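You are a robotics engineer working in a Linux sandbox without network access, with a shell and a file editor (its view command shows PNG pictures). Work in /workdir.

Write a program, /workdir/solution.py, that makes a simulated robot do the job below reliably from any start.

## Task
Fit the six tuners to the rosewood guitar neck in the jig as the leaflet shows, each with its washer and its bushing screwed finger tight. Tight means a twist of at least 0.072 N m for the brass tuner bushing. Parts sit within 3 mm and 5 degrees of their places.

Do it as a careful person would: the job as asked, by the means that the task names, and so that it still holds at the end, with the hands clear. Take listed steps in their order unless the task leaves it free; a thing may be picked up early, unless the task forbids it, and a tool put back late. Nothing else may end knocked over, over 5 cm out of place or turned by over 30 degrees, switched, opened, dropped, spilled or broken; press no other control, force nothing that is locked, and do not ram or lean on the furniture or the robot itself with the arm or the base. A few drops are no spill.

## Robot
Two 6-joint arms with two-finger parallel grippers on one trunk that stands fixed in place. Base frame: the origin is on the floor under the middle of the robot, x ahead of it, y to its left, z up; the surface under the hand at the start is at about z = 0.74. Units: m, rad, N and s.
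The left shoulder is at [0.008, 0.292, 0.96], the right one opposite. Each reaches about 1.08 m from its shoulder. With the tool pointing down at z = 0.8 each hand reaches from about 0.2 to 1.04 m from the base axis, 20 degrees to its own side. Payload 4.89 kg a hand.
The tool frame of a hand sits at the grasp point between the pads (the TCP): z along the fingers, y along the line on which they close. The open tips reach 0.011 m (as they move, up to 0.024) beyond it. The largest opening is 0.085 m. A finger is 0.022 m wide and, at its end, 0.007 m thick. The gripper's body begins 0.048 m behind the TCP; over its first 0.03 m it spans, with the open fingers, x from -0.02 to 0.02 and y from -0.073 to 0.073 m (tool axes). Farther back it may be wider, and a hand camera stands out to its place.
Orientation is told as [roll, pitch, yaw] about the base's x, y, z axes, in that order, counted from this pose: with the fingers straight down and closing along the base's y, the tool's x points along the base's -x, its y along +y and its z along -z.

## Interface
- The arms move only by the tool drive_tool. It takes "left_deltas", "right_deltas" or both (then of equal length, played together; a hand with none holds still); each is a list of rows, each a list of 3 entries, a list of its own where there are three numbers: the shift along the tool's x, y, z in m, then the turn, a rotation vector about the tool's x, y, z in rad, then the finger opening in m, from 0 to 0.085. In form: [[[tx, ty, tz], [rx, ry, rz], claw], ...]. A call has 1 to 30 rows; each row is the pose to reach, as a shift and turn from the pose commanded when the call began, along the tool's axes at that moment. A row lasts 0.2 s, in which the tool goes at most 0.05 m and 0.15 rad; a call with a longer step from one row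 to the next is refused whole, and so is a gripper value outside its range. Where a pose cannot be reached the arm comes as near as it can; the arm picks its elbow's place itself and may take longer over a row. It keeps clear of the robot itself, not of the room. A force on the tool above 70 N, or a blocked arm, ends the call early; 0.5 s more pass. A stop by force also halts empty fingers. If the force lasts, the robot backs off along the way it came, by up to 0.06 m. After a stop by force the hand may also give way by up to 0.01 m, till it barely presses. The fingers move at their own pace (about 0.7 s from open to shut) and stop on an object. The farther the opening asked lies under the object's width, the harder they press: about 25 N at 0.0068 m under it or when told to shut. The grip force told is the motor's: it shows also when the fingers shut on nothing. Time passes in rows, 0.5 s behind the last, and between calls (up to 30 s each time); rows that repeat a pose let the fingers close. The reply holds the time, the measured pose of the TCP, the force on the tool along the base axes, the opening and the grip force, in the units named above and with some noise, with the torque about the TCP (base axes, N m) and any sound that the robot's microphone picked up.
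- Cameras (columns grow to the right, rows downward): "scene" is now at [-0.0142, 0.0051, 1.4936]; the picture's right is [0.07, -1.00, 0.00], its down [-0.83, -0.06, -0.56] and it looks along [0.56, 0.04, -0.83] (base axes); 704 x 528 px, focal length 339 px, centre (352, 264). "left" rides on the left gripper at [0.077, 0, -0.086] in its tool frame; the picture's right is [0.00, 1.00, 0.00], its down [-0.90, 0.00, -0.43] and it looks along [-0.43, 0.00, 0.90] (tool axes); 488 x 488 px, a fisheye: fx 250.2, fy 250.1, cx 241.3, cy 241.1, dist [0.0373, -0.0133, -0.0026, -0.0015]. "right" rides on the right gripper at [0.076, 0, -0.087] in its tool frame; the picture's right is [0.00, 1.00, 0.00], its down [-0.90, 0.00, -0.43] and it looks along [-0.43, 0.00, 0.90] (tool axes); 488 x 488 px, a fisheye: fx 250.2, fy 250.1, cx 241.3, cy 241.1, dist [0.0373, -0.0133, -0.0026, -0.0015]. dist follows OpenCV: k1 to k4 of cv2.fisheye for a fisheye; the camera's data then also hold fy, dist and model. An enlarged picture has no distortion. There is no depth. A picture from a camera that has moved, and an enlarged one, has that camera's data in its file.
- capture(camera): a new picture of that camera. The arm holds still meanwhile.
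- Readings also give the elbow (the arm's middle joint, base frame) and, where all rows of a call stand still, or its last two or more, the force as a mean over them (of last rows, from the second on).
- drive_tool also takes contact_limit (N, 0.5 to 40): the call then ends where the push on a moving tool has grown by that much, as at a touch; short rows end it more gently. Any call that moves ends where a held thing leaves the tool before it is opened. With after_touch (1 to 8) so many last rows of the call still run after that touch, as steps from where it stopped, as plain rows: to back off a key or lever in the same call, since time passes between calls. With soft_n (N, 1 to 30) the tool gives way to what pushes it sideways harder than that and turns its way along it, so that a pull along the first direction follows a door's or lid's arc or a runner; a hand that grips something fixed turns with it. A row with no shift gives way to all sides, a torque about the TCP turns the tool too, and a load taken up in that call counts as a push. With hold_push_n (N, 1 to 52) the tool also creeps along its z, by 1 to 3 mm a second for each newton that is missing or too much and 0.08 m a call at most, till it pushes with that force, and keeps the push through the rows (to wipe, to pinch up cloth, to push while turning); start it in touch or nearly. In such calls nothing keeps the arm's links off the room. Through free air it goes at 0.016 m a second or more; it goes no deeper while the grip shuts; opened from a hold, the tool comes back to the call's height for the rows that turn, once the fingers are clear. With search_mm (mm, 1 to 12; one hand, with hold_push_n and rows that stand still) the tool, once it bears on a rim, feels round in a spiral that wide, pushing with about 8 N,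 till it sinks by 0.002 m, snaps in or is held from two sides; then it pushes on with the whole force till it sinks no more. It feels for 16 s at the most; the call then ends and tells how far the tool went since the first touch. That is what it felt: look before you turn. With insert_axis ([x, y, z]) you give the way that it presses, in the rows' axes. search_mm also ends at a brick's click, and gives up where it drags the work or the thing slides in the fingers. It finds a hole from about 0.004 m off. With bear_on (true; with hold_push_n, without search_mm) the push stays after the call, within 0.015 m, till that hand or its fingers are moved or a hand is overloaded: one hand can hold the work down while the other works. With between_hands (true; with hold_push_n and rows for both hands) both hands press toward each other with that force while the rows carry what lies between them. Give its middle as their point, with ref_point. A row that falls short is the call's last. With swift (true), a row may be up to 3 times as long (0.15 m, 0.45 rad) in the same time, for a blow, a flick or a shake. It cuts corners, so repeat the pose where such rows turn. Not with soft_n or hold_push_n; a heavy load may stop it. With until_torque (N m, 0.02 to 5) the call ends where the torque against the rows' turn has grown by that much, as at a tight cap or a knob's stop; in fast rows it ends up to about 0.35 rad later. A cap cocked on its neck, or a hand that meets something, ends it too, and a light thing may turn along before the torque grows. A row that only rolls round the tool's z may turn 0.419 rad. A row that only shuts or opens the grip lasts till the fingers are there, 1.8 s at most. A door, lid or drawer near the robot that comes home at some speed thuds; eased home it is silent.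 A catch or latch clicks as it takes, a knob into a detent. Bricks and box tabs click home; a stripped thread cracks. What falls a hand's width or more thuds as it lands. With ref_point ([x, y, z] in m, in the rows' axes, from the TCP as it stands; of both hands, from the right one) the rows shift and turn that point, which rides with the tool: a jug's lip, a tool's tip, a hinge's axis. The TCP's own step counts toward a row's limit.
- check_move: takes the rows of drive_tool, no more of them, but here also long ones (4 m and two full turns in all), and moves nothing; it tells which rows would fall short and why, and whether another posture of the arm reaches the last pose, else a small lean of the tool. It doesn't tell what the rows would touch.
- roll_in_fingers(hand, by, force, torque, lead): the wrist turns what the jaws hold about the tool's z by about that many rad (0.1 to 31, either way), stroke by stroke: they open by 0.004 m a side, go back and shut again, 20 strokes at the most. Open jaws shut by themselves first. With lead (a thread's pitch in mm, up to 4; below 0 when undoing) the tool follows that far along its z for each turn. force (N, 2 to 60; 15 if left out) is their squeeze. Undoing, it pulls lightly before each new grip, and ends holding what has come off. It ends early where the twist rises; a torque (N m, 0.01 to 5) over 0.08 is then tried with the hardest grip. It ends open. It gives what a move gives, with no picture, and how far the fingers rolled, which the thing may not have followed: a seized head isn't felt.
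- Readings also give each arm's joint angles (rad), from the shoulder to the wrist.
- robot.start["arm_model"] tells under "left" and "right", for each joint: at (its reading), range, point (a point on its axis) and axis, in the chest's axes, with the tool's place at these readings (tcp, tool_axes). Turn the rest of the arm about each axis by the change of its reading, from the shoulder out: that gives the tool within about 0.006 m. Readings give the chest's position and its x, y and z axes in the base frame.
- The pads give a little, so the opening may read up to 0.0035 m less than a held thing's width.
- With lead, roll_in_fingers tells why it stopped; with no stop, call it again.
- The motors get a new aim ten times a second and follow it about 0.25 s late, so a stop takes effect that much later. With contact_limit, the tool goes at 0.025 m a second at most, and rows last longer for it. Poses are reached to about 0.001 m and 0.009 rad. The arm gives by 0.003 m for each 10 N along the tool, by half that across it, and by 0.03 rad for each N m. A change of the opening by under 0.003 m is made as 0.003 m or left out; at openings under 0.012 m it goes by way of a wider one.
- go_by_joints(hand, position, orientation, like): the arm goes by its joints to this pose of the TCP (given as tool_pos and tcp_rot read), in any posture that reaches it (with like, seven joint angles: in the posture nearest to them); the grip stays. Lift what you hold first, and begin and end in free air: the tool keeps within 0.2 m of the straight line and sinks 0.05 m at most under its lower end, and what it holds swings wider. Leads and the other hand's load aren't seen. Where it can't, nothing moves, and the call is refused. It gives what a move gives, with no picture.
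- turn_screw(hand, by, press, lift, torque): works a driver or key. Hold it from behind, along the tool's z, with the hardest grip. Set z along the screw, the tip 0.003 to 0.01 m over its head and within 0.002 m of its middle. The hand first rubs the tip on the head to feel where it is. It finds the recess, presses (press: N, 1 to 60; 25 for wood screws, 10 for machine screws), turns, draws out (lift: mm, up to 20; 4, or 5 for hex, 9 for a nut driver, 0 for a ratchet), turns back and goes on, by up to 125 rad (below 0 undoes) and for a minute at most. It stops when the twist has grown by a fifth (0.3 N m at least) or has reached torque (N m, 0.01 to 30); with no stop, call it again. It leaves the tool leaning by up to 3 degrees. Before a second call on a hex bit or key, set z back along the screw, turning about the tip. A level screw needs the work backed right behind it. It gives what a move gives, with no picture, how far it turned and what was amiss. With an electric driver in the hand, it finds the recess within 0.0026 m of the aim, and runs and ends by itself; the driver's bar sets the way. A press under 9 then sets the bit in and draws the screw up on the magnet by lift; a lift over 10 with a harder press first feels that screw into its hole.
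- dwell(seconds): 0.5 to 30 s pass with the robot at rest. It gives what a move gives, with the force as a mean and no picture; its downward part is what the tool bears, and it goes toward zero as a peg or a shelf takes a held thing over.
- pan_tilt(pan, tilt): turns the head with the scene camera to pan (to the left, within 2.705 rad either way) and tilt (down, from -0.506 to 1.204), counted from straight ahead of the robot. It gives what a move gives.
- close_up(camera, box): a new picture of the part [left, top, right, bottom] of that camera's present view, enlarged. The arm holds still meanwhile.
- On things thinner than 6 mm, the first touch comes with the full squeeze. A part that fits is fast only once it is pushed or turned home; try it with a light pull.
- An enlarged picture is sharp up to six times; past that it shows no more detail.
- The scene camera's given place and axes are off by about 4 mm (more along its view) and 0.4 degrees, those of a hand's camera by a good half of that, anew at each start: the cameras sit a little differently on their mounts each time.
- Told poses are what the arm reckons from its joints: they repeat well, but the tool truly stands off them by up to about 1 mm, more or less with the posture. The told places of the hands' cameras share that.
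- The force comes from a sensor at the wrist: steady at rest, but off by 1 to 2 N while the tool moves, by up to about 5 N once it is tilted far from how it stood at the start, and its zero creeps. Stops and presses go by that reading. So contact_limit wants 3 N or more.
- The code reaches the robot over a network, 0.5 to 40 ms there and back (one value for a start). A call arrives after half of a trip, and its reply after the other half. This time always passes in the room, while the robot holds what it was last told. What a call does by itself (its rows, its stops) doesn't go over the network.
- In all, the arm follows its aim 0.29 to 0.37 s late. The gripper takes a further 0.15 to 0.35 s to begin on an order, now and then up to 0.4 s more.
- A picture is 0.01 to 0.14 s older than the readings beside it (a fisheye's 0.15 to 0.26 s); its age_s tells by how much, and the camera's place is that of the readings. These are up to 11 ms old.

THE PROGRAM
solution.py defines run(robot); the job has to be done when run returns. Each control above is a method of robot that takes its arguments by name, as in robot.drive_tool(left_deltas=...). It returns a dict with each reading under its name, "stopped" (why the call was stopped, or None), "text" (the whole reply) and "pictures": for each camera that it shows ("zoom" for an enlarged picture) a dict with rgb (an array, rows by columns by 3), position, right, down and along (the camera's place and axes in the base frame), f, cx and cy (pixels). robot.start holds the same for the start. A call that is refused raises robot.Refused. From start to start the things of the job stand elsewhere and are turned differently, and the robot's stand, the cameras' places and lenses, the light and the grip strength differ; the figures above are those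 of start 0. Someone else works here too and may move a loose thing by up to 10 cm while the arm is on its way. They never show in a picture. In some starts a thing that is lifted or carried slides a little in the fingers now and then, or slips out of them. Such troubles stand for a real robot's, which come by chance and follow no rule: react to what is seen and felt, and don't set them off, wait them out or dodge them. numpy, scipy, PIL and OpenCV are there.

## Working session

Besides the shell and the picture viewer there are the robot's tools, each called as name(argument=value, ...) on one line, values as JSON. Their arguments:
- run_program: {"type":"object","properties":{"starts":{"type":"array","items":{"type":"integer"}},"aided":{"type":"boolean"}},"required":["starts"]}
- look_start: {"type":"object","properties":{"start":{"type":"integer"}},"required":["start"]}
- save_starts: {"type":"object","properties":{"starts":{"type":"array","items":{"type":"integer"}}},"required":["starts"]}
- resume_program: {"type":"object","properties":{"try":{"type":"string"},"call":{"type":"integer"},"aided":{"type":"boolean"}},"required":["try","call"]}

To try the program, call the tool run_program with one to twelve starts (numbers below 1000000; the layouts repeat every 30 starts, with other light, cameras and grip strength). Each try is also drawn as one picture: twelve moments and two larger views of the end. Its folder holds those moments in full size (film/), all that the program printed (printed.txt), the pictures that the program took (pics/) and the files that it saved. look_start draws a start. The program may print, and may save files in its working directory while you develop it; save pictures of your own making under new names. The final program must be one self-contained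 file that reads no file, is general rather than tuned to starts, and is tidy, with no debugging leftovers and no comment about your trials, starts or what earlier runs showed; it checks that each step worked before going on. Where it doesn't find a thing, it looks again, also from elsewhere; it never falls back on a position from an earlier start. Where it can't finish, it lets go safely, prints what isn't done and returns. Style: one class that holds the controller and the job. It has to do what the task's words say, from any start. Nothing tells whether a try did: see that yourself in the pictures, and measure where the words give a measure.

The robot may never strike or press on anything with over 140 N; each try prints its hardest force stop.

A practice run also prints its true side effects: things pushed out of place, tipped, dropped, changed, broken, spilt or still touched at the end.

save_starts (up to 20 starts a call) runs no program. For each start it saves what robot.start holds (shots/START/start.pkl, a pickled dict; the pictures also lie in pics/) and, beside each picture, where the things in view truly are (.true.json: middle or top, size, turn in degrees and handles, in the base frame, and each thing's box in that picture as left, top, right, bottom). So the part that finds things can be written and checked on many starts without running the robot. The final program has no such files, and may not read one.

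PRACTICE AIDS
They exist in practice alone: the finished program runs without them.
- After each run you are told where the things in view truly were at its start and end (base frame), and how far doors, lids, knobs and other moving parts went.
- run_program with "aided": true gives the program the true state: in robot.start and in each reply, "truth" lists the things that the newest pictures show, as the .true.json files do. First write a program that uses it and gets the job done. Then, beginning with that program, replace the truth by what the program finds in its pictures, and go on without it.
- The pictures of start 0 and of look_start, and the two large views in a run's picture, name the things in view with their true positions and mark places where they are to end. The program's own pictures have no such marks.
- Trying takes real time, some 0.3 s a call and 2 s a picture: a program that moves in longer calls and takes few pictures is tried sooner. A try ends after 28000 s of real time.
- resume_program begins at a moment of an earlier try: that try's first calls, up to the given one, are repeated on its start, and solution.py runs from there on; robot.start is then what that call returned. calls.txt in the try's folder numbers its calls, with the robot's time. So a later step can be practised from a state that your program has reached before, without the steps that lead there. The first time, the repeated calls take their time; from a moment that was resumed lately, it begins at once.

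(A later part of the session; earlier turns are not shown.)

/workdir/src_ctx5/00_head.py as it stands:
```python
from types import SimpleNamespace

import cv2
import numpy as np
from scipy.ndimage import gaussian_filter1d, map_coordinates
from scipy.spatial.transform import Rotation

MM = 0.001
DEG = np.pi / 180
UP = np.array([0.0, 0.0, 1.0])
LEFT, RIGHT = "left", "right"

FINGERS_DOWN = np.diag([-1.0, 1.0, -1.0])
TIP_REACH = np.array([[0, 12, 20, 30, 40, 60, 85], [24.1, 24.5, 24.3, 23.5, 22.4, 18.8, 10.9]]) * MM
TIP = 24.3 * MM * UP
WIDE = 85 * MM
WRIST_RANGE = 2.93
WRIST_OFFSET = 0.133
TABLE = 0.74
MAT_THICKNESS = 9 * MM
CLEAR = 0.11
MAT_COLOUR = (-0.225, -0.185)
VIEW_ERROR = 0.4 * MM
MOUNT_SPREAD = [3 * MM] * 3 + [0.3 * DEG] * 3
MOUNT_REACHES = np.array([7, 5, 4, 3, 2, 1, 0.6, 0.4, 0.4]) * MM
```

```bash
cd /workdir && ls && wc -l src/*.py && cat src/00_head.py src/10_geometry.py src/20_vision.py
```

```text
build.py
cal1.py
cal2.py
cal3.py
dev.py
devtail.py
dm.py
dv.py
e.py
ed.py
ev.sh
leant.py
lib0.py
lint.py
mont.py
mount0.npy
picks.py
pics
runs
shots
slips.py
solution.py
src
src_ctx4
src_ctx5
start0
strip.py
summ.py
t.py
t2.py
tr.sh
v
x.py
x_flat031.py
   27 src/00_head.py
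   67 src/10_geometry.py
  218 src/20_vision.py
  200 src/30_parts.py
  223 src/50_control.py
   70 src/55_setup.py
  230 src/60_handling.py
   58 src/65_tuners.py
   78 src/70_neck.py
   46 src/75_washers.py
  124 src/80_bushings.py
   55 src/85_job.py
    4 src/90_run.py
 1400 total
from types import SimpleNamespace

import cv2
import numpy as np
from scipy import ndimage
from scipy.spatial.transform import Rotation

MM = 0.001
DEG = np.pi / 180
UP = np.array([0.0, 0.0, 1.0])
LEFT, RIGHT = "left", "right"

FINGERS_DOWN = np.diag([-1.0, 1.0, -1.0])
TIP_REACH = np.array([[0, 12, 20, 30, 40, 60, 85], [24.1, 24.5, 24.3, 23.5, 22.4, 18.8, 10.9]]) * MM
TIP = 24.3 * MM * UP
WIDE = 85 * MM
WRIST_RANGE = 2.93
WRIST_OFFSET = 0.133
RESTS = [(0.38, 0.43), (0.72, 0.35)]
BENCH_END = -0.615
TABLE = 0.74
MAT_THICKNESS = 9 * MM
CLEAR = 0.11
MAT_COLOUR = (-0.225, -0.185)
VIEW_ERROR = 0.4 * MM
MOUNT_SPREAD = [3 * MM] * 3 + [0.3 * DEG] * 3
MOUNT_REACHES = np.array([7, 5, 4, 3, 2, 1, 0.6, 0.4, 0.4]) * MM
# ---------------------------------------------------------------- geometry

def turn(yaw=0.0, pitch=0.0, roll=0.0):
    return Rotation.from_euler("ZYX", [yaw, pitch, roll]).as_matrix()


def tool_axes(pose):
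    """Axes of a tool pose [x, y, z, yaw, pitch, roll]; a positive pitch raises the camera."""
    return turn(*pose[3:]) @ FINGERS_DOWN


def rotation(vector):
    return Rotation.from_rotvec(vector).as_matrix()


def make_pose(position, axes, near_yaw):
    yaw, pitch, roll = Rotation.from_matrix(axes @ FINGERS_DOWN).as_euler("ZYX")
    return np.array([*position, near_yaw + wrap(yaw - near_yaw), pitch, roll])


def pose_for(point, target, yaw, pitch=0.0):
    """The tool pose that puts a point of the tool's frame on the target."""
    return np.array([*(target - turn(yaw, pitch) @ FINGERS_DOWN @ point), yaw, pitch, 0.0])


def wrist_of(pose):
    return pose[:3] - 0.21 * tool_axes(pose)[:, 2]


def raised(pose, height):
    return pose + height * np.array([0, 0, 1, 0, 0, 0])


def yaw_of(axes):
    return np.arctan2(axes[1, 0], axes[0, 0])


def wrap(angle):
    return (angle + np.pi) % (2 * np.pi) - np.pi


def tip_reach(opening):
    """How far the fingertips stand out beyond the TCP."""
    return float(np.interp(opening, *TIP_REACH))


def ring(radius, z, corners=24):
    a = np.arange(corners) * 2 * np.pi / corners
    return np.stack([radius * np.cos(a), radius * np.sin(a), np.full(corners, z)], 1)


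def slab(length, width, rounding, heights, centre=(0.0, 0.0)):
    """Corner points of a rounded rectangle at each of the heights."""
    a = np.radians([q * 90 + d for q in range(4) for d in (1, 30, 60, 89)])
    x = np.sign(np.cos(a)) * (length / 2 - rounding) + rounding * np.cos(a) + centre[0]
    y = np.sign(np.sin(a)) * (width / 2 - rounding) + rounding * np.sin(a) + centre[1]
    return np.vstack([np.stack([x, y, np.full(len(a), z)], 1) for z in heights])


def block(x, y, z):
    return np.array([[a, b, c] for a in x for b in y for c in z], float)


def placed(parts, position, axes):
    return [part @ axes.T + position for part in parts]


# ---------------------------------------------------------------- vision

def camera_axes(picture):
    u, _, v = np.linalg.svd(np.array([picture[k] for k in ("right", "down", "along")], float).T)
    return u @ v


def make_view(picture):
    return SimpleNamespace(
        rgb=np.asarray(picture["rgb"]), f=picture["f"], centre=np.array([picture["cx"], picture["cy"]], float),
        position=np.array(picture["position"], float), axes=camera_axes(picture), hand=[])


def mounted(view, mount):
    """The view of a hand's camera, set in its place on the tool."""
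    position, axes = view.tool
    return SimpleNamespace(**{**vars(view), "position": position + axes @ mount[:3],
                              "axes": axes @ Rotation.from_rotvec(mount[3:]).as_matrix()})


def fisheye_pixels(lens, rays):
    off_axis = np.hypot(rays[..., :1], rays[..., 1:2]) + 1e-9
    angle = np.arctan2(off_axis, rays[..., 2:])
    bent = angle * (1 + sum(k * angle ** (2 * n + 2) for n, k in enumerate(lens["dist"])))
    return rays[..., :2] / off_axis * bent * [lens["f"], lens["fy"]] + [lens["cx"], lens["cy"]]


def project(view, points):
    q = (np.asarray(points) - view.position) @ view.axes
    return view.f * q[..., :2] / np.maximum(q[..., 2:], 1e-3) + view.centre - 0.5


def plan_view(view, image, centre, half, step):
    """The image redrawn on the level plane through centre (rows along x, columns along y),
    and the place of each of its pixels."""
    nx, ny = (np.broadcast_to(half, 2) / step).astype(int)
    x, y = np.meshgrid(np.arange(-nx, nx + 1) * step, np.arange(-ny, ny + 1) * step, indexing="ij")
    grid = np.stack([x, y, np.zeros_like(x)], -1) + centre
    uv = project(view, grid).astype(np.float32)
    return cv2.remap(image, uv[..., 0], uv[..., 1], cv2.INTER_LINEAR), grid


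def colours(view, blur=0.8):
    """Log ratios of red and of blue to green, and the smoothed picture."""
    rgb = cv2.GaussianBlur(view.rgb.astype(np.float32), (0, 0), blur) + 5
    return np.log(rgb[..., 0] / rgb[..., 1]), np.log(rgb[..., 2] / rgb[..., 1]), rgb


def white_balance(view):
    """Gains that give the mat its true colour, or None where too little of it shows."""
    red, blue, rgb = colours(view, 1.2)
    mat = (red < -0.1) & (blue < -0.03) & (rgb[..., 1] > 40)
    if mat.mean() < 0.15:
        return None
    gains = np.exp([MAT_COLOUR[0] - np.median(red[mat]), 0, MAT_COLOUR[1] - np.median(blue[mat])])
    return gains / gains.min()


def ramp(value, low, high):
    return np.clip((value - low) / (high - low), 0, 1).astype(np.float32)


def greyness(view):
    red, blue, _ = colours(view, 0.6)
    return ramp(np.hypot(red - 0.01, 0.7 * (blue + 0.05)), 0.15, 0.06)


def silveriness(view):
    """Greyness without the haze that glare spreads round a shiny thing."""
    grey, light = greyness(view), colours(view, 0.6)[2].mean(-1)
    return grey * ramp(light / (cv2.dilate(light * grey, np.ones((13, 13), np.uint8)) + 1), 0.35, 0.8)


def greenness(view):
    red, blue, _ = colours(view, 1.2)
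    return ramp(red, -0.04, -0.16) * ramp(blue, 0.08, -0.02) * ramp(blue, -0.6, -0.45)


def brassiness(view):
    """Deep yellow, with the glaring faces that adjoin it and the bores that it encloses."""
    red, blue, rgb = colours(view)
    brass = ramp(blue + 0.5 * np.maximum(red, 0), -0.35, -0.75) * ramp(red, 0.75, 0.55)
    both = np.minimum(brass + ramp(rgb[..., 1], 215, 250) * ramp(red, 0.2, 0.1), 1)
    patches = cv2.connectedComponents((both > 0.3).astype(np.uint8))[1]
    share = np.bincount(patches.ravel(), brass.ravel()) / np.bincount(patches.ravel())
    brass = np.where(share[patches] > 0.15, both, brass)
    filled = ndimage.binary_fill_holes(ndimage.binary_closing(brass > 0.2, iterations=2))
    return np.maximum(brass, ndimage.binary_erosion(filled, iterations=2))


def paintedness(view):
    rgb = colours(view)[2]
    paint = rgb[..., 0] - 2 * rgb[..., 1] + rgb[..., 2]
    return ramp(paint, 0, max(np.percentile(paint, 97), 30))


def woodiness(view):
    red, blue, _ = colours(view)
    return ramp(red - blue, 0.15, 0.45) * (1 - darkness(view))


def darkness(view):
    light = colours(view)[2].mean(-1)
    return ramp(light / np.percentile(light, 85), 0.7, 0.15)


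def inside(polygon, pixels):
    """Depth of the pixels in a convex polygon that cv2.convexHull has ordered."""
    side = np.roll(polygon, -1, 0) - polygon
    inward = np.stack([-side[:, 1], side[:, 0]], 1) / (np.linalg.norm(side, axis=1)[:, None] + 1e-9)
    return (pixels @ inward.T - (polygon * inward).sum(1)).min(1)


def outline(view, parts, hiding, spacing=5.0):
    """Samples on the visible outline of convex parts: the two corners that each lies between,
    its share of the way from the first to the second, and its outward normal."""
    corners = [project(view, part) for part in parts + hiding]
    hulls = [cv2.convexHull(c.astype(np.float32), returnPoints=False)[:, 0] for c in corners]
    samples, offset = [], 0
    for k, (uv, hull) in enumerate(zip(corners[:len(parts)], hulls)):
        after = np.roll(hull, -1)
        side = uv[after] - uv[hull]
        length = np.linalg.norm(side, axis=1) + 1e-9
        way = np.linspace(0, length.sum(), int(np.clip(length.sum() / spacing, 12, 120)), endpoint=False)
        n = np.searchsorted(np.cumsum(length), way, side="right")
        share = (way - np.cumsum(length)[n] + length[n]) / length[n]
        pixels = uv[hull[n]] + side[n] * share[:, None]
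        seen = np.ones(len(n), bool)
        for j in range(len(corners)):
            if j != k:
                seen &= inside(corners[j][hulls[j]], pixels) < -2
        normal = np.stack([side[n, 1], -side[n, 0]], 1) / length[n, None]
        samples.append([a[seen] for a in (hull[n] + offset, after[n] + offset, share, normal)])
        offset += len(uv)
    return [np.concatenate(column) for column in zip(*samples)]


def find_edges(image, pixels, normals, reach):
    """Offset along each normal at which the image falls most steeply, and that fall."""
    way = np.arange(-reach - 3, reach + 3.01, 0.5)
    spots = pixels[:, None] + way[None, :, None] * normals[:, None]
    profile = ndimage.map_coordinates(image, [spots[..., 1], spots[..., 0]], order=1, cval=np.nan)
    fall = -ndimage.gaussian_filter1d(profile, 2, axis=1, order=1)[:, 5:-5] * 8
    in_picture = np.isfinite(profile[:, len(way) // 2])
    fall, way = np.nan_to_num(fall), way[5:-5]
    best = (fall * (1 - 0.4 * (way / reach) ** 2))[:, 1:-1].argmax(1) + 1
    before, peak, after = (fall[np.arange(len(best)), best + d] for d in (-1, 0, 1))
    fine = np.clip(0.5 * (before - after) / np.minimum(before - 2 * peak + after, -1e-9), -1, 1)
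    return way[best] + 0.5 * fine, peak, in_picture


def fit_outlines(images, scene, guess, spread, reaches, contrast=0.12):
    """Fit parameters so that modelled outlines lie on the edges of the images.

    scene(parameters) gives for each image its view, the convex parts that stand out in it and
    the parts that may hide them. spread is how far each parameter may be off its guess, and
    reaches are the search widths of the rounds in metres. Returns the parameters and, for each
    image, the share of the outline that was found in place."""
    guess, spread = np.array(guess, float), np.array(spread, float)
    x, shares = guess.copy(), []

    def sampled(parameters, samples):
        spots = []
        for (view, parts, _), (first, second, share, _) in zip(scene(parameters), samples):
            uv = project(view, np.vstack(parts))
            spots.append(uv[first] + (uv[second] - uv[first]) * share[:, None])
        return spots

    for reach in reaches:
        sights = scene(x)
        samples = [outline(*sight) for sight in sights]
        spots = sampled(x, samples)
        offsets, weights, shares = [], [], []
        for image, (view, parts, _), sample, pixels in zip(images, sights, samples, spots):
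            scale = view.f / max((np.vstack(parts).mean(0) - view.position) @ view.axes[:, 2], 0.02)
            width = max(2.5, reach * scale)
            offset, fall, in_picture = find_edges(image, pixels, sample[3], width)
            offsets.append(offset)
            weights.append(np.where(fall > contrast, 1 / (0.3 * width), 0))
            hits = (fall > contrast) & (abs(offset) < max(1.5, 0.0004 * scale))
            shares.append(hits.sum() / max(in_picture.sum(), 0.5 * len(hits), 1))
        offsets, weights = np.concatenate(offsets), np.concatenate(weights)
        normals, spots = np.vstack([s[3] for s in samples]), np.vstack(spots)
        slopes = np.stack([((np.vstack(sampled(x + 0.01 * step, samples)) - spots) * normals).sum(1) * 100
                           for step in np.diag(spread)], 1)
        change = np.zeros(len(x))
        for _ in range(8):
            w = weights ** 2 / (1 + (weights * (offsets - slopes @ change)) ** 2) ** 2
            change = np.linalg.solve(slopes.T @ (slopes * w[:, None]) + np.eye(len(x)),
                                     slopes.T @ (w * offsets) + (guess - x) / spread)
        x = x + change * spread
    return x, shares


def find_circles(view, centre, radii, half):
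    """The middle of level, concentric edges of these radii near centre, be they bright or dark."""
    step = 0.05 * MM
    light = np.sqrt(colours(view, 0.6)[2])
    plan, grid = plan_view(view, light, centre, half + max(radii) + step, step)
    slopes = np.gradient(cv2.GaussianBlur(plan, (0, 0), 1.5), axis=(0, 1))
    votes, margin = 0, int(max(radii) / step)
    for way in ring(1, 0, 48)[:, :2]:
        along = np.linalg.norm(way[0] * slopes[0] + way[1] * slopes[1], axis=-1)
        across = np.linalg.norm(way[1] * slopes[0] - way[0] * slopes[1], axis=-1)
        edge = np.sqrt(np.maximum(along - across, 0))
        votes = votes + sum(np.roll(edge, -np.round(way * radius / step).astype(int), (0, 1)) for radius in radii)
    votes = cv2.GaussianBlur(votes, (0, 0), 1.5)[margin:-margin, margin:-margin]
    return grid[margin:-margin, margin:-margin][np.unravel_index(votes.argmax(), votes.shape)]


def silhouette(view, parts):
    mask = np.zeros(view.rgb.shape[:2], np.uint8)
    for part in parts:
        hull = cv2.convexHull(np.clip(project(view, part), -2000, 2000).astype(np.float32))
        cv2.fillConvexPoly(mask, np.round(hull * 16).astype(np.int32), 1, cv2.LINE_8, 4)
    return mask
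```

```bash
cd /workdir && cat src/30_parts.py src/50_control.py
```

```text
def find_shapes(view, kinds, centre, half):
    """Things of the kinds that stand near centre, at its height, by template matching; best first."""
    lift, step = kinds[0].height * UP, kinds[0].grain
    slant = (centre - view.position) / (centre - view.position)[2]
    size = int((1.2 * max(np.linalg.norm(np.vstack(k.solid), axis=1).max() for k in kinds) + 2 * MM) / step)
    image = kinds[0].tint(view) * (1 - silhouette(view, view.hand))
    plan, grid = plan_view(view, image, centre + lift, np.add(half, size * step), step)
    grid = grid[size:-size, size:-size]
    trials = [(kind, yaw) for kind in kinds for yaw in kind.yaws]
    score, choice = np.full(grid.shape[:2], -1.0), np.zeros(grid.shape[:2], int)
    for k, (kind, yaw) in enumerate(trials):
        shape = np.zeros((2 * size + 1, 2 * size + 1), np.uint8)
        for part in placed(kind.solid, -lift, turn(yaw)):
            corners = (part - part[:, 2:] * slant)[:, 1::-1] / step + size
            cv2.fillConvexPoly(shape, cv2.convexHull(np.round(corners * 16).astype(np.int32)), 1, cv2.LINE_8, 4)
        rim = cv2.dilate(shape, np.ones((3, 3), np.uint8), iterations=max(int(2 * MM / step), 2, size // 8))
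        pattern = np.where(shape, 1 / shape.sum(), -1.0 * rim / (rim.sum() - shape.sum()))
        result = cv2.matchTemplate(plan, pattern.astype(np.float32), cv2.TM_CCORR)
        choice[result > score] = k
        score = np.maximum(score, result)
    things = []
    while score.max() > kinds[0].least:
        best = np.unravel_index(score.argmax(), score.shape)
        kind, yaw = trials[choice[best]]
        things.append(make_thing(kind, grid[best] - lift, turn(yaw), score[best]))
        score[np.linalg.norm(grid - grid[best], axis=-1) < kind.spacing] = -1
    return things


def refine(thing, views, spread, reaches, frame=np.eye(3)):
    """The thing fitted to its outlines in the views. spread is how far it may be shifted (mm) and turned
    (degrees) along the frame's axes; its score becomes the least share of outline found in a view.
    The arm's errors differ with its posture, so the last view counts and the others may lie a little aside."""
    kind = thing.kind
    groups = [(parts, sign) for parts, sign in ((kind.edged, 1), (kind.holes, -1)) if parts]

    def moved(x, view):
        aside = np.r_[x[6:], 0] * (view is not views[-1])
        return thing.position + frame @ x[:3] + aside, rotation(frame @ x[3:6]) @ thing.axes

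    def scene(x):
        return [(view, placed(parts, *moved(x, view)), placed(kind.plain, *moved(x, view)) + view.hand)
                for view in views for parts, _ in groups]

    images = [sign * tint for tint in map(kind.tint, views) for _, sign in groups]
    spread = np.r_[np.maximum(spread, 1e-3) * np.repeat([MM, DEG], 3), VIEW_ERROR, VIEW_ERROR]
    x, shares = fit_outlines(images, scene, np.zeros(8), spread, np.array(reaches) * MM)
    return make_thing(kind, *moved(x, views[-1]), np.reshape(shares, (len(views), -1)).mean(1).min())


def crossing(first, second):
    """Where a thing is that two views, each paired with its match, have found in an assumed plane."""
    lift = first[1].kind.height * UP
    across, sums = np.eye(3) * 1e-3, first[1].position * 1e-3
    for view, thing in (first, second):
        ray = thing.position + lift - view.position
        flat = np.eye(3) - np.outer(ray, ray) / (ray @ ray)
        across, sums = across + flat, sums + flat @ thing.position
    return np.linalg.solve(across, sums)


def make_thing(kind, position, axes, score=0.0):
    return SimpleNamespace(kind=kind, position=position, axes=axes, score=score)


def is_among(thing, kinds):
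    return any(thing.kind is kind for kind in kinds)


def point_of(thing, point):
    return thing.position + thing.axes @ point


# ---------------------------------------------------------------- the parts

def finger_pads(opening):
    face = slab(22 * MM, 37.5 * MM, 3.7 * MM, [0], (0, tip_reach(opening) - 18.75 * MM))[:, [0, 2, 1]]
    return [np.vstack([face + [0, side * (opening / 2 + back), 0] for back in (0, 6.5 * MM)]) for side in (-1, 1)]


def finger_links(opening):
    tip = tip_reach(opening) * UP
    backs = [block((-13, 13), (5 * side, 20 * side), (-30, 3)) * MM + [0, side * opening / 2, 0] for side in (-1, 1)]
    return [part + tip for part in backs + [block((-13, 13), (-60, 60), (-45, -36)) * MM]]


def make_kind(name, tint, edged=(), holes=(), plain=(), solid=None, rest=0.0, least=0.5, **search):
    """What a sort of thing looks like. In the image that tint makes, its edged parts are bright, its
    holes are dark and its plain parts only hide. Its solid parts make the template, which is sought
    at the given yaws and grain in the plane at its height; two such things lie spacing apart, and
    rest above the mat when they are loose."""
    return SimpleNamespace(name=name, tint=tint, edged=list(edged), holes=list(holes), plain=list(plain),
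                           solid=solid or [*edged, *plain], rest=rest, least=least, **search)


def tuner_kind(name, side, frame=np.eye(3)):
    """A tuner at rest, with its origin on the ground under the middle of its body. Its post is up and its
    key toward -x, unless the frame turns it otherwise."""
    foot = np.array([1.5 * MM, 2 * MM * side, 0])
    parts = [slab(20.8 * MM, 19.9 * MM, 0.8 * MM, [0, 10.1 * MM]),
             slab(14 * MM, 18 * MM, 5 * MM, [5.9 * MM, 10.7 * MM], (-25.3 * MM, -4 * MM * side)),
             slab(10 * MM, 4 * MM, 0.5 * MM, [7 * MM, 9 * MM], (-14.5 * MM, -4 * MM * side)),
             np.vstack([ring(3 * MM, 10 * MM), ring(3 * MM, 38 * MM)]) + foot]
    body = parts[0] @ frame.T
    shift = -np.r_[body.mean(0)[:2], body[:, 2].min()]
    body, key, shaft, post = placed(parts, shift, frame)
    face, toppled = body[body[:, 2] > body[:, 2].max() - MM], frame[2, 2] < 0.5
    return make_kind(name, greyness, [face, key] + [post] * int(toppled), plain=[shaft] + [post] * int(not toppled),
                     post=post.mean(0), key=key.mean(0), height=10 * MM, spacing=26 * MM, grain=MM,
                     yaws=np.arange(0, 360, 8) * DEG)


BASS = tuner_kind("bass tuner", 1)
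TREBLE = tuner_kind("treble tuner", -1)
TOPPLED = [tuner_kind("toppled tuner", side, turn(0, 90 * DEG) @ turn(spun * DEG))
           for side in (1, -1) for spun in (-90, 0, 90)]
TUNERS = [BASS, TREBLE, *TOPPLED]

PLATE_HEIGHT = 28.4 * MM
POCKET_DEPTH = 4 * MM
POCKETS = [np.array([25.5 * row, 44.0 * place, 0]) * MM for row in (-1, 1) for place in (-1, 0, 1)]
PLATE = make_kind(
    "jig", paintedness, holes=[slab(21.8 * MM, 20.9 * MM, 0.7 * MM, [0], pocket[:2]) for pocket in POCKETS],
    height=0, least=0.35, spacing=0.1, grain=2 * MM, yaws=np.arange(-30, 31, 2) * DEG,
    solid=[block(x, (-68, 68), [0]) * MM for x in ((-40, -36.5), (-14.5, 14.5), (36.5, 40))]
    + [block((-40, 40), y, [0]) * MM for y in ((-68, -54.5), (-33.5, -10.5), (10.5, 33.5), (54.5, 68))])

HOLES = [np.array([24.0 * row, 44.0 * place, 0]) * MM for row in (-1, 1) for place in (-1, 0, 1)]
NECK = make_kind("neck", darkness, [ring(5 * MM, 0) + hole for hole in HOLES], rest=40 * MM,
                 height=0, spacing=0.1, grain=MM, yaws=np.arange(-30, 31, 2) * DEG)
NECK_SEAT = np.array([0, 2, 20.6]) * MM
NECK_GRIPS = {LEFT: (-105 * MM, 43.5 * MM), RIGHT: (-435 * MM, 52.5 * MM)}
NECK_TILES = [(0.13, 0), (0.13, 0.18), (0.13, -0.18), (-0.1, 0)]

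POST_HEIGHT = 14 * MM
POST = np.vstack([ring(3 * MM, -3 * MM), ring(3 * MM, POST_HEIGHT)])
SEAT = make_kind("hole", woodiness, holes=[ring(5 * MM, 0)], plain=[POST])

WASHER_TOP = 1.6 * MM
WASHER = make_kind(
    "washer", silveriness, [ring(7.68 * MM, WASHER_TOP)], [ring(4.53 * MM, WASHER_TOP)], rest=8 * MM,
    solid=[np.vstack([np.roll(ring(r * MM, WASHER_TOP), k, 0)[:2] for r in (4.5, 7.7)]) for k in range(24)],
    height=WASHER_TOP, spacing=10 * MM, grain=0.5 * MM, yaws=[0.0])
FRONT_TILES = [(-0.12, -0.29), (-0.12, -0.07), (-0.12, -0.51), (-0.1, 0.15),
               (0.12, 0.15), (0.12, -0.07), (0.12, -0.29), (-0.09, 0.36)]

HEAD_HEIGHT = 5 * MM
THREAD_LENGTH = 9 * MM
THREAD_PITCH_MM = 0.75
TIGHT = 0.072
BETWEEN_FINGERS = np.array([-33, 0, 24]) * MM
BUSHING = [np.vstack([ring(6.93 * MM, z, 6) for z in (0, HEAD_HEIGHT)]) @ turn(30 * DEG),
           np.vstack([ring(4 * MM, z) for z in (-THREAD_LENGTH, 0)])]


def bushing_kind(name, tipped, yaws):
    """A bushing at rest, with its origin on the ground under its head. Its axis, from the thread to
    the head, is tipped from upright toward +x by so many degrees."""
    axes = turn(0, tipped * DEG)
    middle = axes @ UP * HEAD_HEIGHT / 2
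    shoulder = -middle * [1, 1, 0] - np.vstack(placed(BUSHING, 0, axes))[:, 2].min() * UP
    return make_kind(name, brassiness, placed(BUSHING, shoulder, axes), head=shoulder + middle, frame=axes,
                     height=6 * MM, spacing=13 * MM, least=0.3, grain=0.5 * MM, yaws=np.arange(*yaws) * DEG)


FLAT = bushing_kind("bushing", 90, (0, 360, 10))
TILTED = bushing_kind("tilted bushing", 77.5, (0, 360, 10))
UPRIGHT = bushing_kind("upright bushing", 0, (0, 60, 10))
UPENDED = bushing_kind("upended bushing", 180, (0, 60, 10))
LYING, STANDING = [FLAT, TILTED], [UPRIGHT, UPENDED]
BUSHINGS = LYING + STANDING
HEAD = make_kind("bushing's head", brassiness, [BUSHING[0] - HEAD_HEIGHT / 2 * UP])

TUNER_TILES = [(-0.09, 0.15), (0.09, 0.17), (-0.09, 0.36), (0.11, 0.36), (-0.12, -0.07)]


def make_grasp(point, turned, pitch, opening, width, hover=30 * MM, at=TIP, slack=2.5 * MM):
    """How a thing is taken: a point of it and where that is to lie at the tool, the tool's yaw against
    the thing's, its pitch, the opening before and after, the height from which it comes down, and by
    how much the fingers may stop short."""
    return SimpleNamespace(point=np.array(point, float), turned=turned, pitch=pitch, opening=opening, width=width,
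                           hover=hover, at=at, slack=slack)


def pad_corner(pitch, height):
    """The point between the pads that lies in the lower corner of leaning fingers, so high above it."""
    inset = height / (np.cos(pitch) + abs(np.sin(pitch)))
    return TIP + [np.sign(pitch) * (inset - 11 * MM), 0, -inset]


def hand_points(opening):
    """Points in the fingers' ends, and points on the links and the gripper's body behind them."""
    def pairs(across, outward, back):
        points = block(across, outward, -np.array(back)) * MM + [0, opening / 2, 0] + TIP
        return np.vstack([points, points * [1, -1, 1]])

    return [pairs(np.linspace(-11, 11, 12), (-2, 0, 2, 4.5, 7), (0, 5, 10, 15)),
            np.vstack([pairs((-13, 0, 13), (9, 19), (24, 34)), pairs((-19, 0, 19), (16, 39), (44, 58))])]


class TunerFitter:
    """Drives the two arms and their cameras, and fits the tuners to the neck with them."""

    def __init__(self, robot):
        self.robot = robot
        self.now = robot.start
        self.base, self.lens, self.mount, self.aim, self.claw = {}, {}, {}, {}, {}
        for hand in (LEFT, RIGHT):
            self.base[hand] = np.add(self.now["chest position"], self.now["arm_model"][hand]["point"][0])
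            self.aim[hand] = pose = self.pose(hand)
            self.claw[hand] = WIDE
            self.lens[hand] = lens = self.now["pictures"][hand]
            axes = tool_axes(pose)
            self.mount[hand] = np.r_[(lens["position"] - pose[:3]) @ axes,
                                     Rotation.from_matrix(axes.T @ camera_axes(lens)).as_rotvec()]
        self.gains = {}
        self.floor = TABLE + MAT_THICKNESS
        self.jig = None
        self.seats = []
        self.seen = []
        self.fitted = []
        self.taken_at = {}
        self.staging = None
        self.setbacks = 0
        self.dice = np.random.default_rng(0)
        self.done = []

    # ------------------------------------------------------------ moving

    def call(self, name, **arguments):
        reply = getattr(self.robot, name)(**arguments)
        if "left_tool_pos" in reply:
            self.now = reply
        return reply

    def pose(self, hand):
        """The measured pose, with the yaw counted on through half turns as the wrist stands."""
        roll, pitch, yaw = self.now[hand + "_tcp_rot"]
        joints = self.now[hand + "_joint angles"]
        wound = (joints[6] - joints[0]) * (1 if hand == LEFT else -1)
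        return np.array([*self.now[hand + "_tool_pos"], wound + wrap(yaw - wound), pitch, roll])

    def width(self, hand):
        return self.now[hand + "_width"]

    def distance(self, hand, spot):
        return np.linalg.norm((spot - self.base[hand])[:2])

    def outward(self, hand, spot):
        x, y, _ = spot - self.base[hand]
        return np.arctan2(y, x)

    def wrist_yaw(self, hand, spot, yaw, period=2 * np.pi):
        """Of the yaws a period apart, the one nearest to the middle of the wrist's range over the spot."""
        skew = np.arcsin(min(WRIST_OFFSET / self.distance(hand, spot), 0.7))
        middle = self.outward(hand, spot) + (skew if hand == LEFT else -skew)
        return middle + np.clip((yaw - middle + period / 2) % period - period / 2, -WRIST_RANGE, WRIST_RANGE)

    def rows(self, hand, poses):
        start, axes = self.aim[hand][:3], tool_axes(self.aim[hand])
        rows, last = [], np.zeros(3)
        for pose in poses:
            short = Rotation.from_matrix(axes.T @ tool_axes(pose)).as_rotvec()
            long = short * (1 - 2 * np.pi / max(np.linalg.norm(short), 1e-9))
            last = long if np.linalg.norm(long - last) < np.linalg.norm(short - last) - 1 else short
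            rows.append([((pose[:3] - start) @ axes).tolist(), last.tolist(), self.claw[hand]])
        return rows

    def drive(self, goals, step=0.04, hold=0, **options):
        """Take the hands to their goal poses along straight lines; False if something stopped them."""
        starts = {hand: self.aim[hand] for hand in goals}
        ways = {hand: goals[hand] - starts[hand] for hand in goals}
        count = int(max(max(np.linalg.norm(way[:3]) / step, abs(way[3:]).sum() / 0.14) for way in ways.values())) + 1
        shares = np.r_[np.arange(1, count + 1) / count, np.ones(hold)]
        for first in range(0, len(shares), 20):
            paths = {hand: starts[hand] + np.outer(shares[first:first + 20], ways[hand]) for hand in goals}
            deltas = {hand + "_deltas": self.rows(hand, path) for hand, path in paths.items()}
            reply = self.call("drive_tool", **deltas, **options)
            stopped = reply["stopped"]
            for hand, path in paths.items():
                start, way, pose = starts[hand], ways[hand], self.pose(hand)
                got = (pose - start)[:3] @ way[:3] / max(way[:3] @ way[:3], 1e-9)
                self.aim[hand] = start + np.clip(got, 0, 1) * way if stopped else path[-1]
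                miss = abs(pose - self.aim[hand])
                if miss[:3].max() > 8 * MM or miss[3:].max() > 0.05 or "now the measured one" in reply["text"]:
                    self.aim[hand], stopped = pose, True
            if stopped:
                return False
        return True

    def move(self, hand, pose, **options):
        if not self.drive({hand: pose}, **options):
            raise RuntimeError(f"the {hand} arm was stopped on its way")

    def lift(self, hand, height, **options):
        self.move(hand, raised(self.aim[hand], height), **options)

    def hub(self, hand, pose):
        """An upright pose at an easy distance from the arm's base, on the way out to a pose."""
        way = (pose[:3] - self.base[hand])[:2]
        way *= np.clip(np.linalg.norm(way), 0.42, 0.75) / np.linalg.norm(way)
        return np.array([*(self.base[hand][:2] + way), pose[2], pose[3], 0, 0])

    def ways(self, hand, pose):
        """Corners of the straight way to a pose, over all that stands on the mat, and of a roundabout one."""
        here = self.aim[hand]
        if np.linalg.norm((pose - here)[:2]) < 0.01 and abs(pose - here)[3:].max() < 0.1:
            return [[pose]]
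        start, end = (raised(corner, max(self.floor + CLEAR - corner[2], 0)) for corner in (here, pose))
        return [[start, end, pose], [start, self.hub(hand, start), self.hub(hand, end), end, pose]]

    def route(self, hand, pose, *onward):
        """The first way to a pose that the arm can take and then go on through more poses, or None.
        The wrist has to stay over the bench, which ends at a wall."""
        if self.jig and wrist_of(pose)[1] < self.jig.position[1] + BENCH_END:
            return None
        for corners in self.ways(hand, pose):
            path, last = [], self.aim[hand]
            for corner in [*corners, *onward]:
                count = int(max(np.linalg.norm((corner - last)[:3]) / 0.15, abs(corner - last)[3:].max() / 0.5)) + 1
                path += [last + (corner - last) * (k + 1) / count for k in range(count)]
                last = corner
            if "fall short" not in self.call("check_move", **{hand + "_deltas": self.rows(hand, path)})["text"]:
                return corners
        return None

    def travel(self, hand, pose, claw=None):
        *corners, goal = self.route(hand, pose) or self.ways(hand, pose)[0]
        for corner in corners:
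            if min(abs(corner - self.aim[hand]).max(), abs(corner - goal).max()) > 5 * MM:
                self.move(hand, corner)
            self.claw[hand] = claw or self.claw[hand]
        self.claw[hand] = claw or self.claw[hand]
        self.move(hand, goal, hold=3)
        self.aim[hand] = (self.aim[hand] + self.pose(hand)) / 2

    def settle(self, hand, point, target):
        """Bring a point of the tool's frame onto the target. The arm moves in steps of a millimetre,
        so a slight lean makes up what is left of the way."""
        upright = tool_axes(self.aim[hand])
        lever = upright @ point
        leaned = np.zeros(3)
        for _ in range(7):
            pose = self.pose(hand)
            miss = target - pose[:3] - tool_axes(pose) @ point
            if np.linalg.norm(miss[:2]) < 0.3 * MM and abs(miss[2]) < 0.8 * MM:
                return
            steps = np.round((miss + leaned) / MM) * MM
            leaned = (miss + leaned - steps) * [1, 1, 0]
            lean = np.cross(UP, leaned) / min(lever[2], -0.02)
            self.move(hand, make_pose(self.aim[hand][:3] + steps, rotation(lean) @ upright, pose[3]), hold=2)

    def feel_down(self, hand, depth, limit=3.0, step=1.5 * MM):
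        """Go down until the hand, or what it holds, touches; False if nothing did."""
        return not self.drive({hand: raised(self.aim[hand], -depth)}, step=step, contact_limit=limit)

    def set_claw(self, openings):
        self.claw.update(openings)
        self.taken_at = {hand: pose for hand, pose in self.taken_at.items() if self.claw[hand] == 0}
        for hold in (0, 2):
            self.drive({hand: self.aim[hand] for hand in openings}, hold=hold)

    def park(self, hand, spot):
        """Put a hand up at its own side, well away from a spot."""
        rests = [np.array([x, y if hand == LEFT else -y, 1.08, 0, 0, 0]) for x, y in RESTS]
        rests.sort(key=lambda rest: np.linalg.norm(rest - self.aim[hand]))
        rest = max(rests, key=lambda rest: min(np.linalg.norm((rest[:3] - spot)[:2]), 0.42))
        if np.linalg.norm(self.aim[hand] - rest) > 0.02:
            self.travel(hand, rest)

    def make_room(self, hand, spot):
        self.park(RIGHT if hand == LEFT else LEFT, spot)

    # ------------------------------------------------------------ looking

    def look(self, hand, spot, radius):
        """An enlarged picture of the hand's camera that shows the spot and this much round it."""
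        pose, lens, mount = self.pose(hand), self.lens[hand], self.mount[hand]
        axes = tool_axes(pose)
        rays = ((ring(radius, 0, 8) + spot - pose[:3]) @ axes - mount[:3]) @ rotation(mount[3:])
        pixels = fisheye_pixels(lens, rays)
        size = lens["rgb"].shape[0]
        half = np.clip(np.ptp(pixels, axis=0).max() / 2, size / 12, size / 3)
        middle = np.clip((pixels.min(0) + pixels.max(0)) / 2, half, size - half)
        reply = self.call("close_up", camera=hand, box=np.r_[middle - half, middle + half].tolist())
        view = make_view(reply["pictures"]["zoom"])
        gains = white_balance(view)
        self.gains[hand] = self.gains.get(hand, 1.0) if gains is None else gains
        view.rgb = np.minimum(view.rgb * self.gains[hand], 255).astype(np.uint8)
        view.tool, view.opening = (pose[:3], axes), self.width(hand)
        view.hand = placed(finger_pads(view.opening) + finger_links(view.opening), *view.tool)
        return mounted(view, mount)

    def viewpoint(self, hand, spot, distance, yaw=None):
        """A pose from which the camera looks down on the spot, past the fingers. Very near the arm's
        base and very far from it the hand leans, so that it gets there."""
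        lean = np.interp(self.distance(hand, spot), [0.16, 0.33, 0.72, 1.0], [25, 0, 0, -30]) * DEG
        yaw = self.outward(hand, spot) if yaw is None else yaw
        aside = 8 * DEG
        sight = self.mount[hand][:3] + distance * np.array([-np.sin(aside), 0, np.cos(aside)])
        return pose_for(sight, spot, yaw, aside + lean * np.cos(yaw - self.outward(hand, spot)))

    def look_down(self, spot, distance, radius):
        """A picture from above, by the left hand unless the spot lies far over on the other side."""
        far = self.distance(LEFT, spot) > max(min(self.distance(RIGHT, spot) + 0.36, 0.84), self.distance(RIGHT, spot))
        for hand in (RIGHT, LEFT) if far else (LEFT, RIGHT):
            self.make_room(hand, spot)
            pose = self.viewpoint(hand, spot, distance)
            if self.route(hand, pose):
                self.travel(hand, pose)
                return self.look(hand, spot, radius)
        raise LookupError("no camera gets over the spot")

    def look_round(self, spot, height, opening, radius):
        """Slanted views of a spot from two sides, taken with the left fingertips so high over it."""
        self.make_room(LEFT, spot)
        middle, views = self.wrist_yaw(LEFT, spot, 0.0), []
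        for yaw in sorted([middle - 50 * DEG, middle + 50 * DEG], key=lambda yaw: abs(yaw - self.aim[LEFT][3])):
            self.travel(LEFT, pose_for(TIP, spot + height * UP, yaw), opening)
            views.append(self.look(LEFT, spot, radius))
        return views
```

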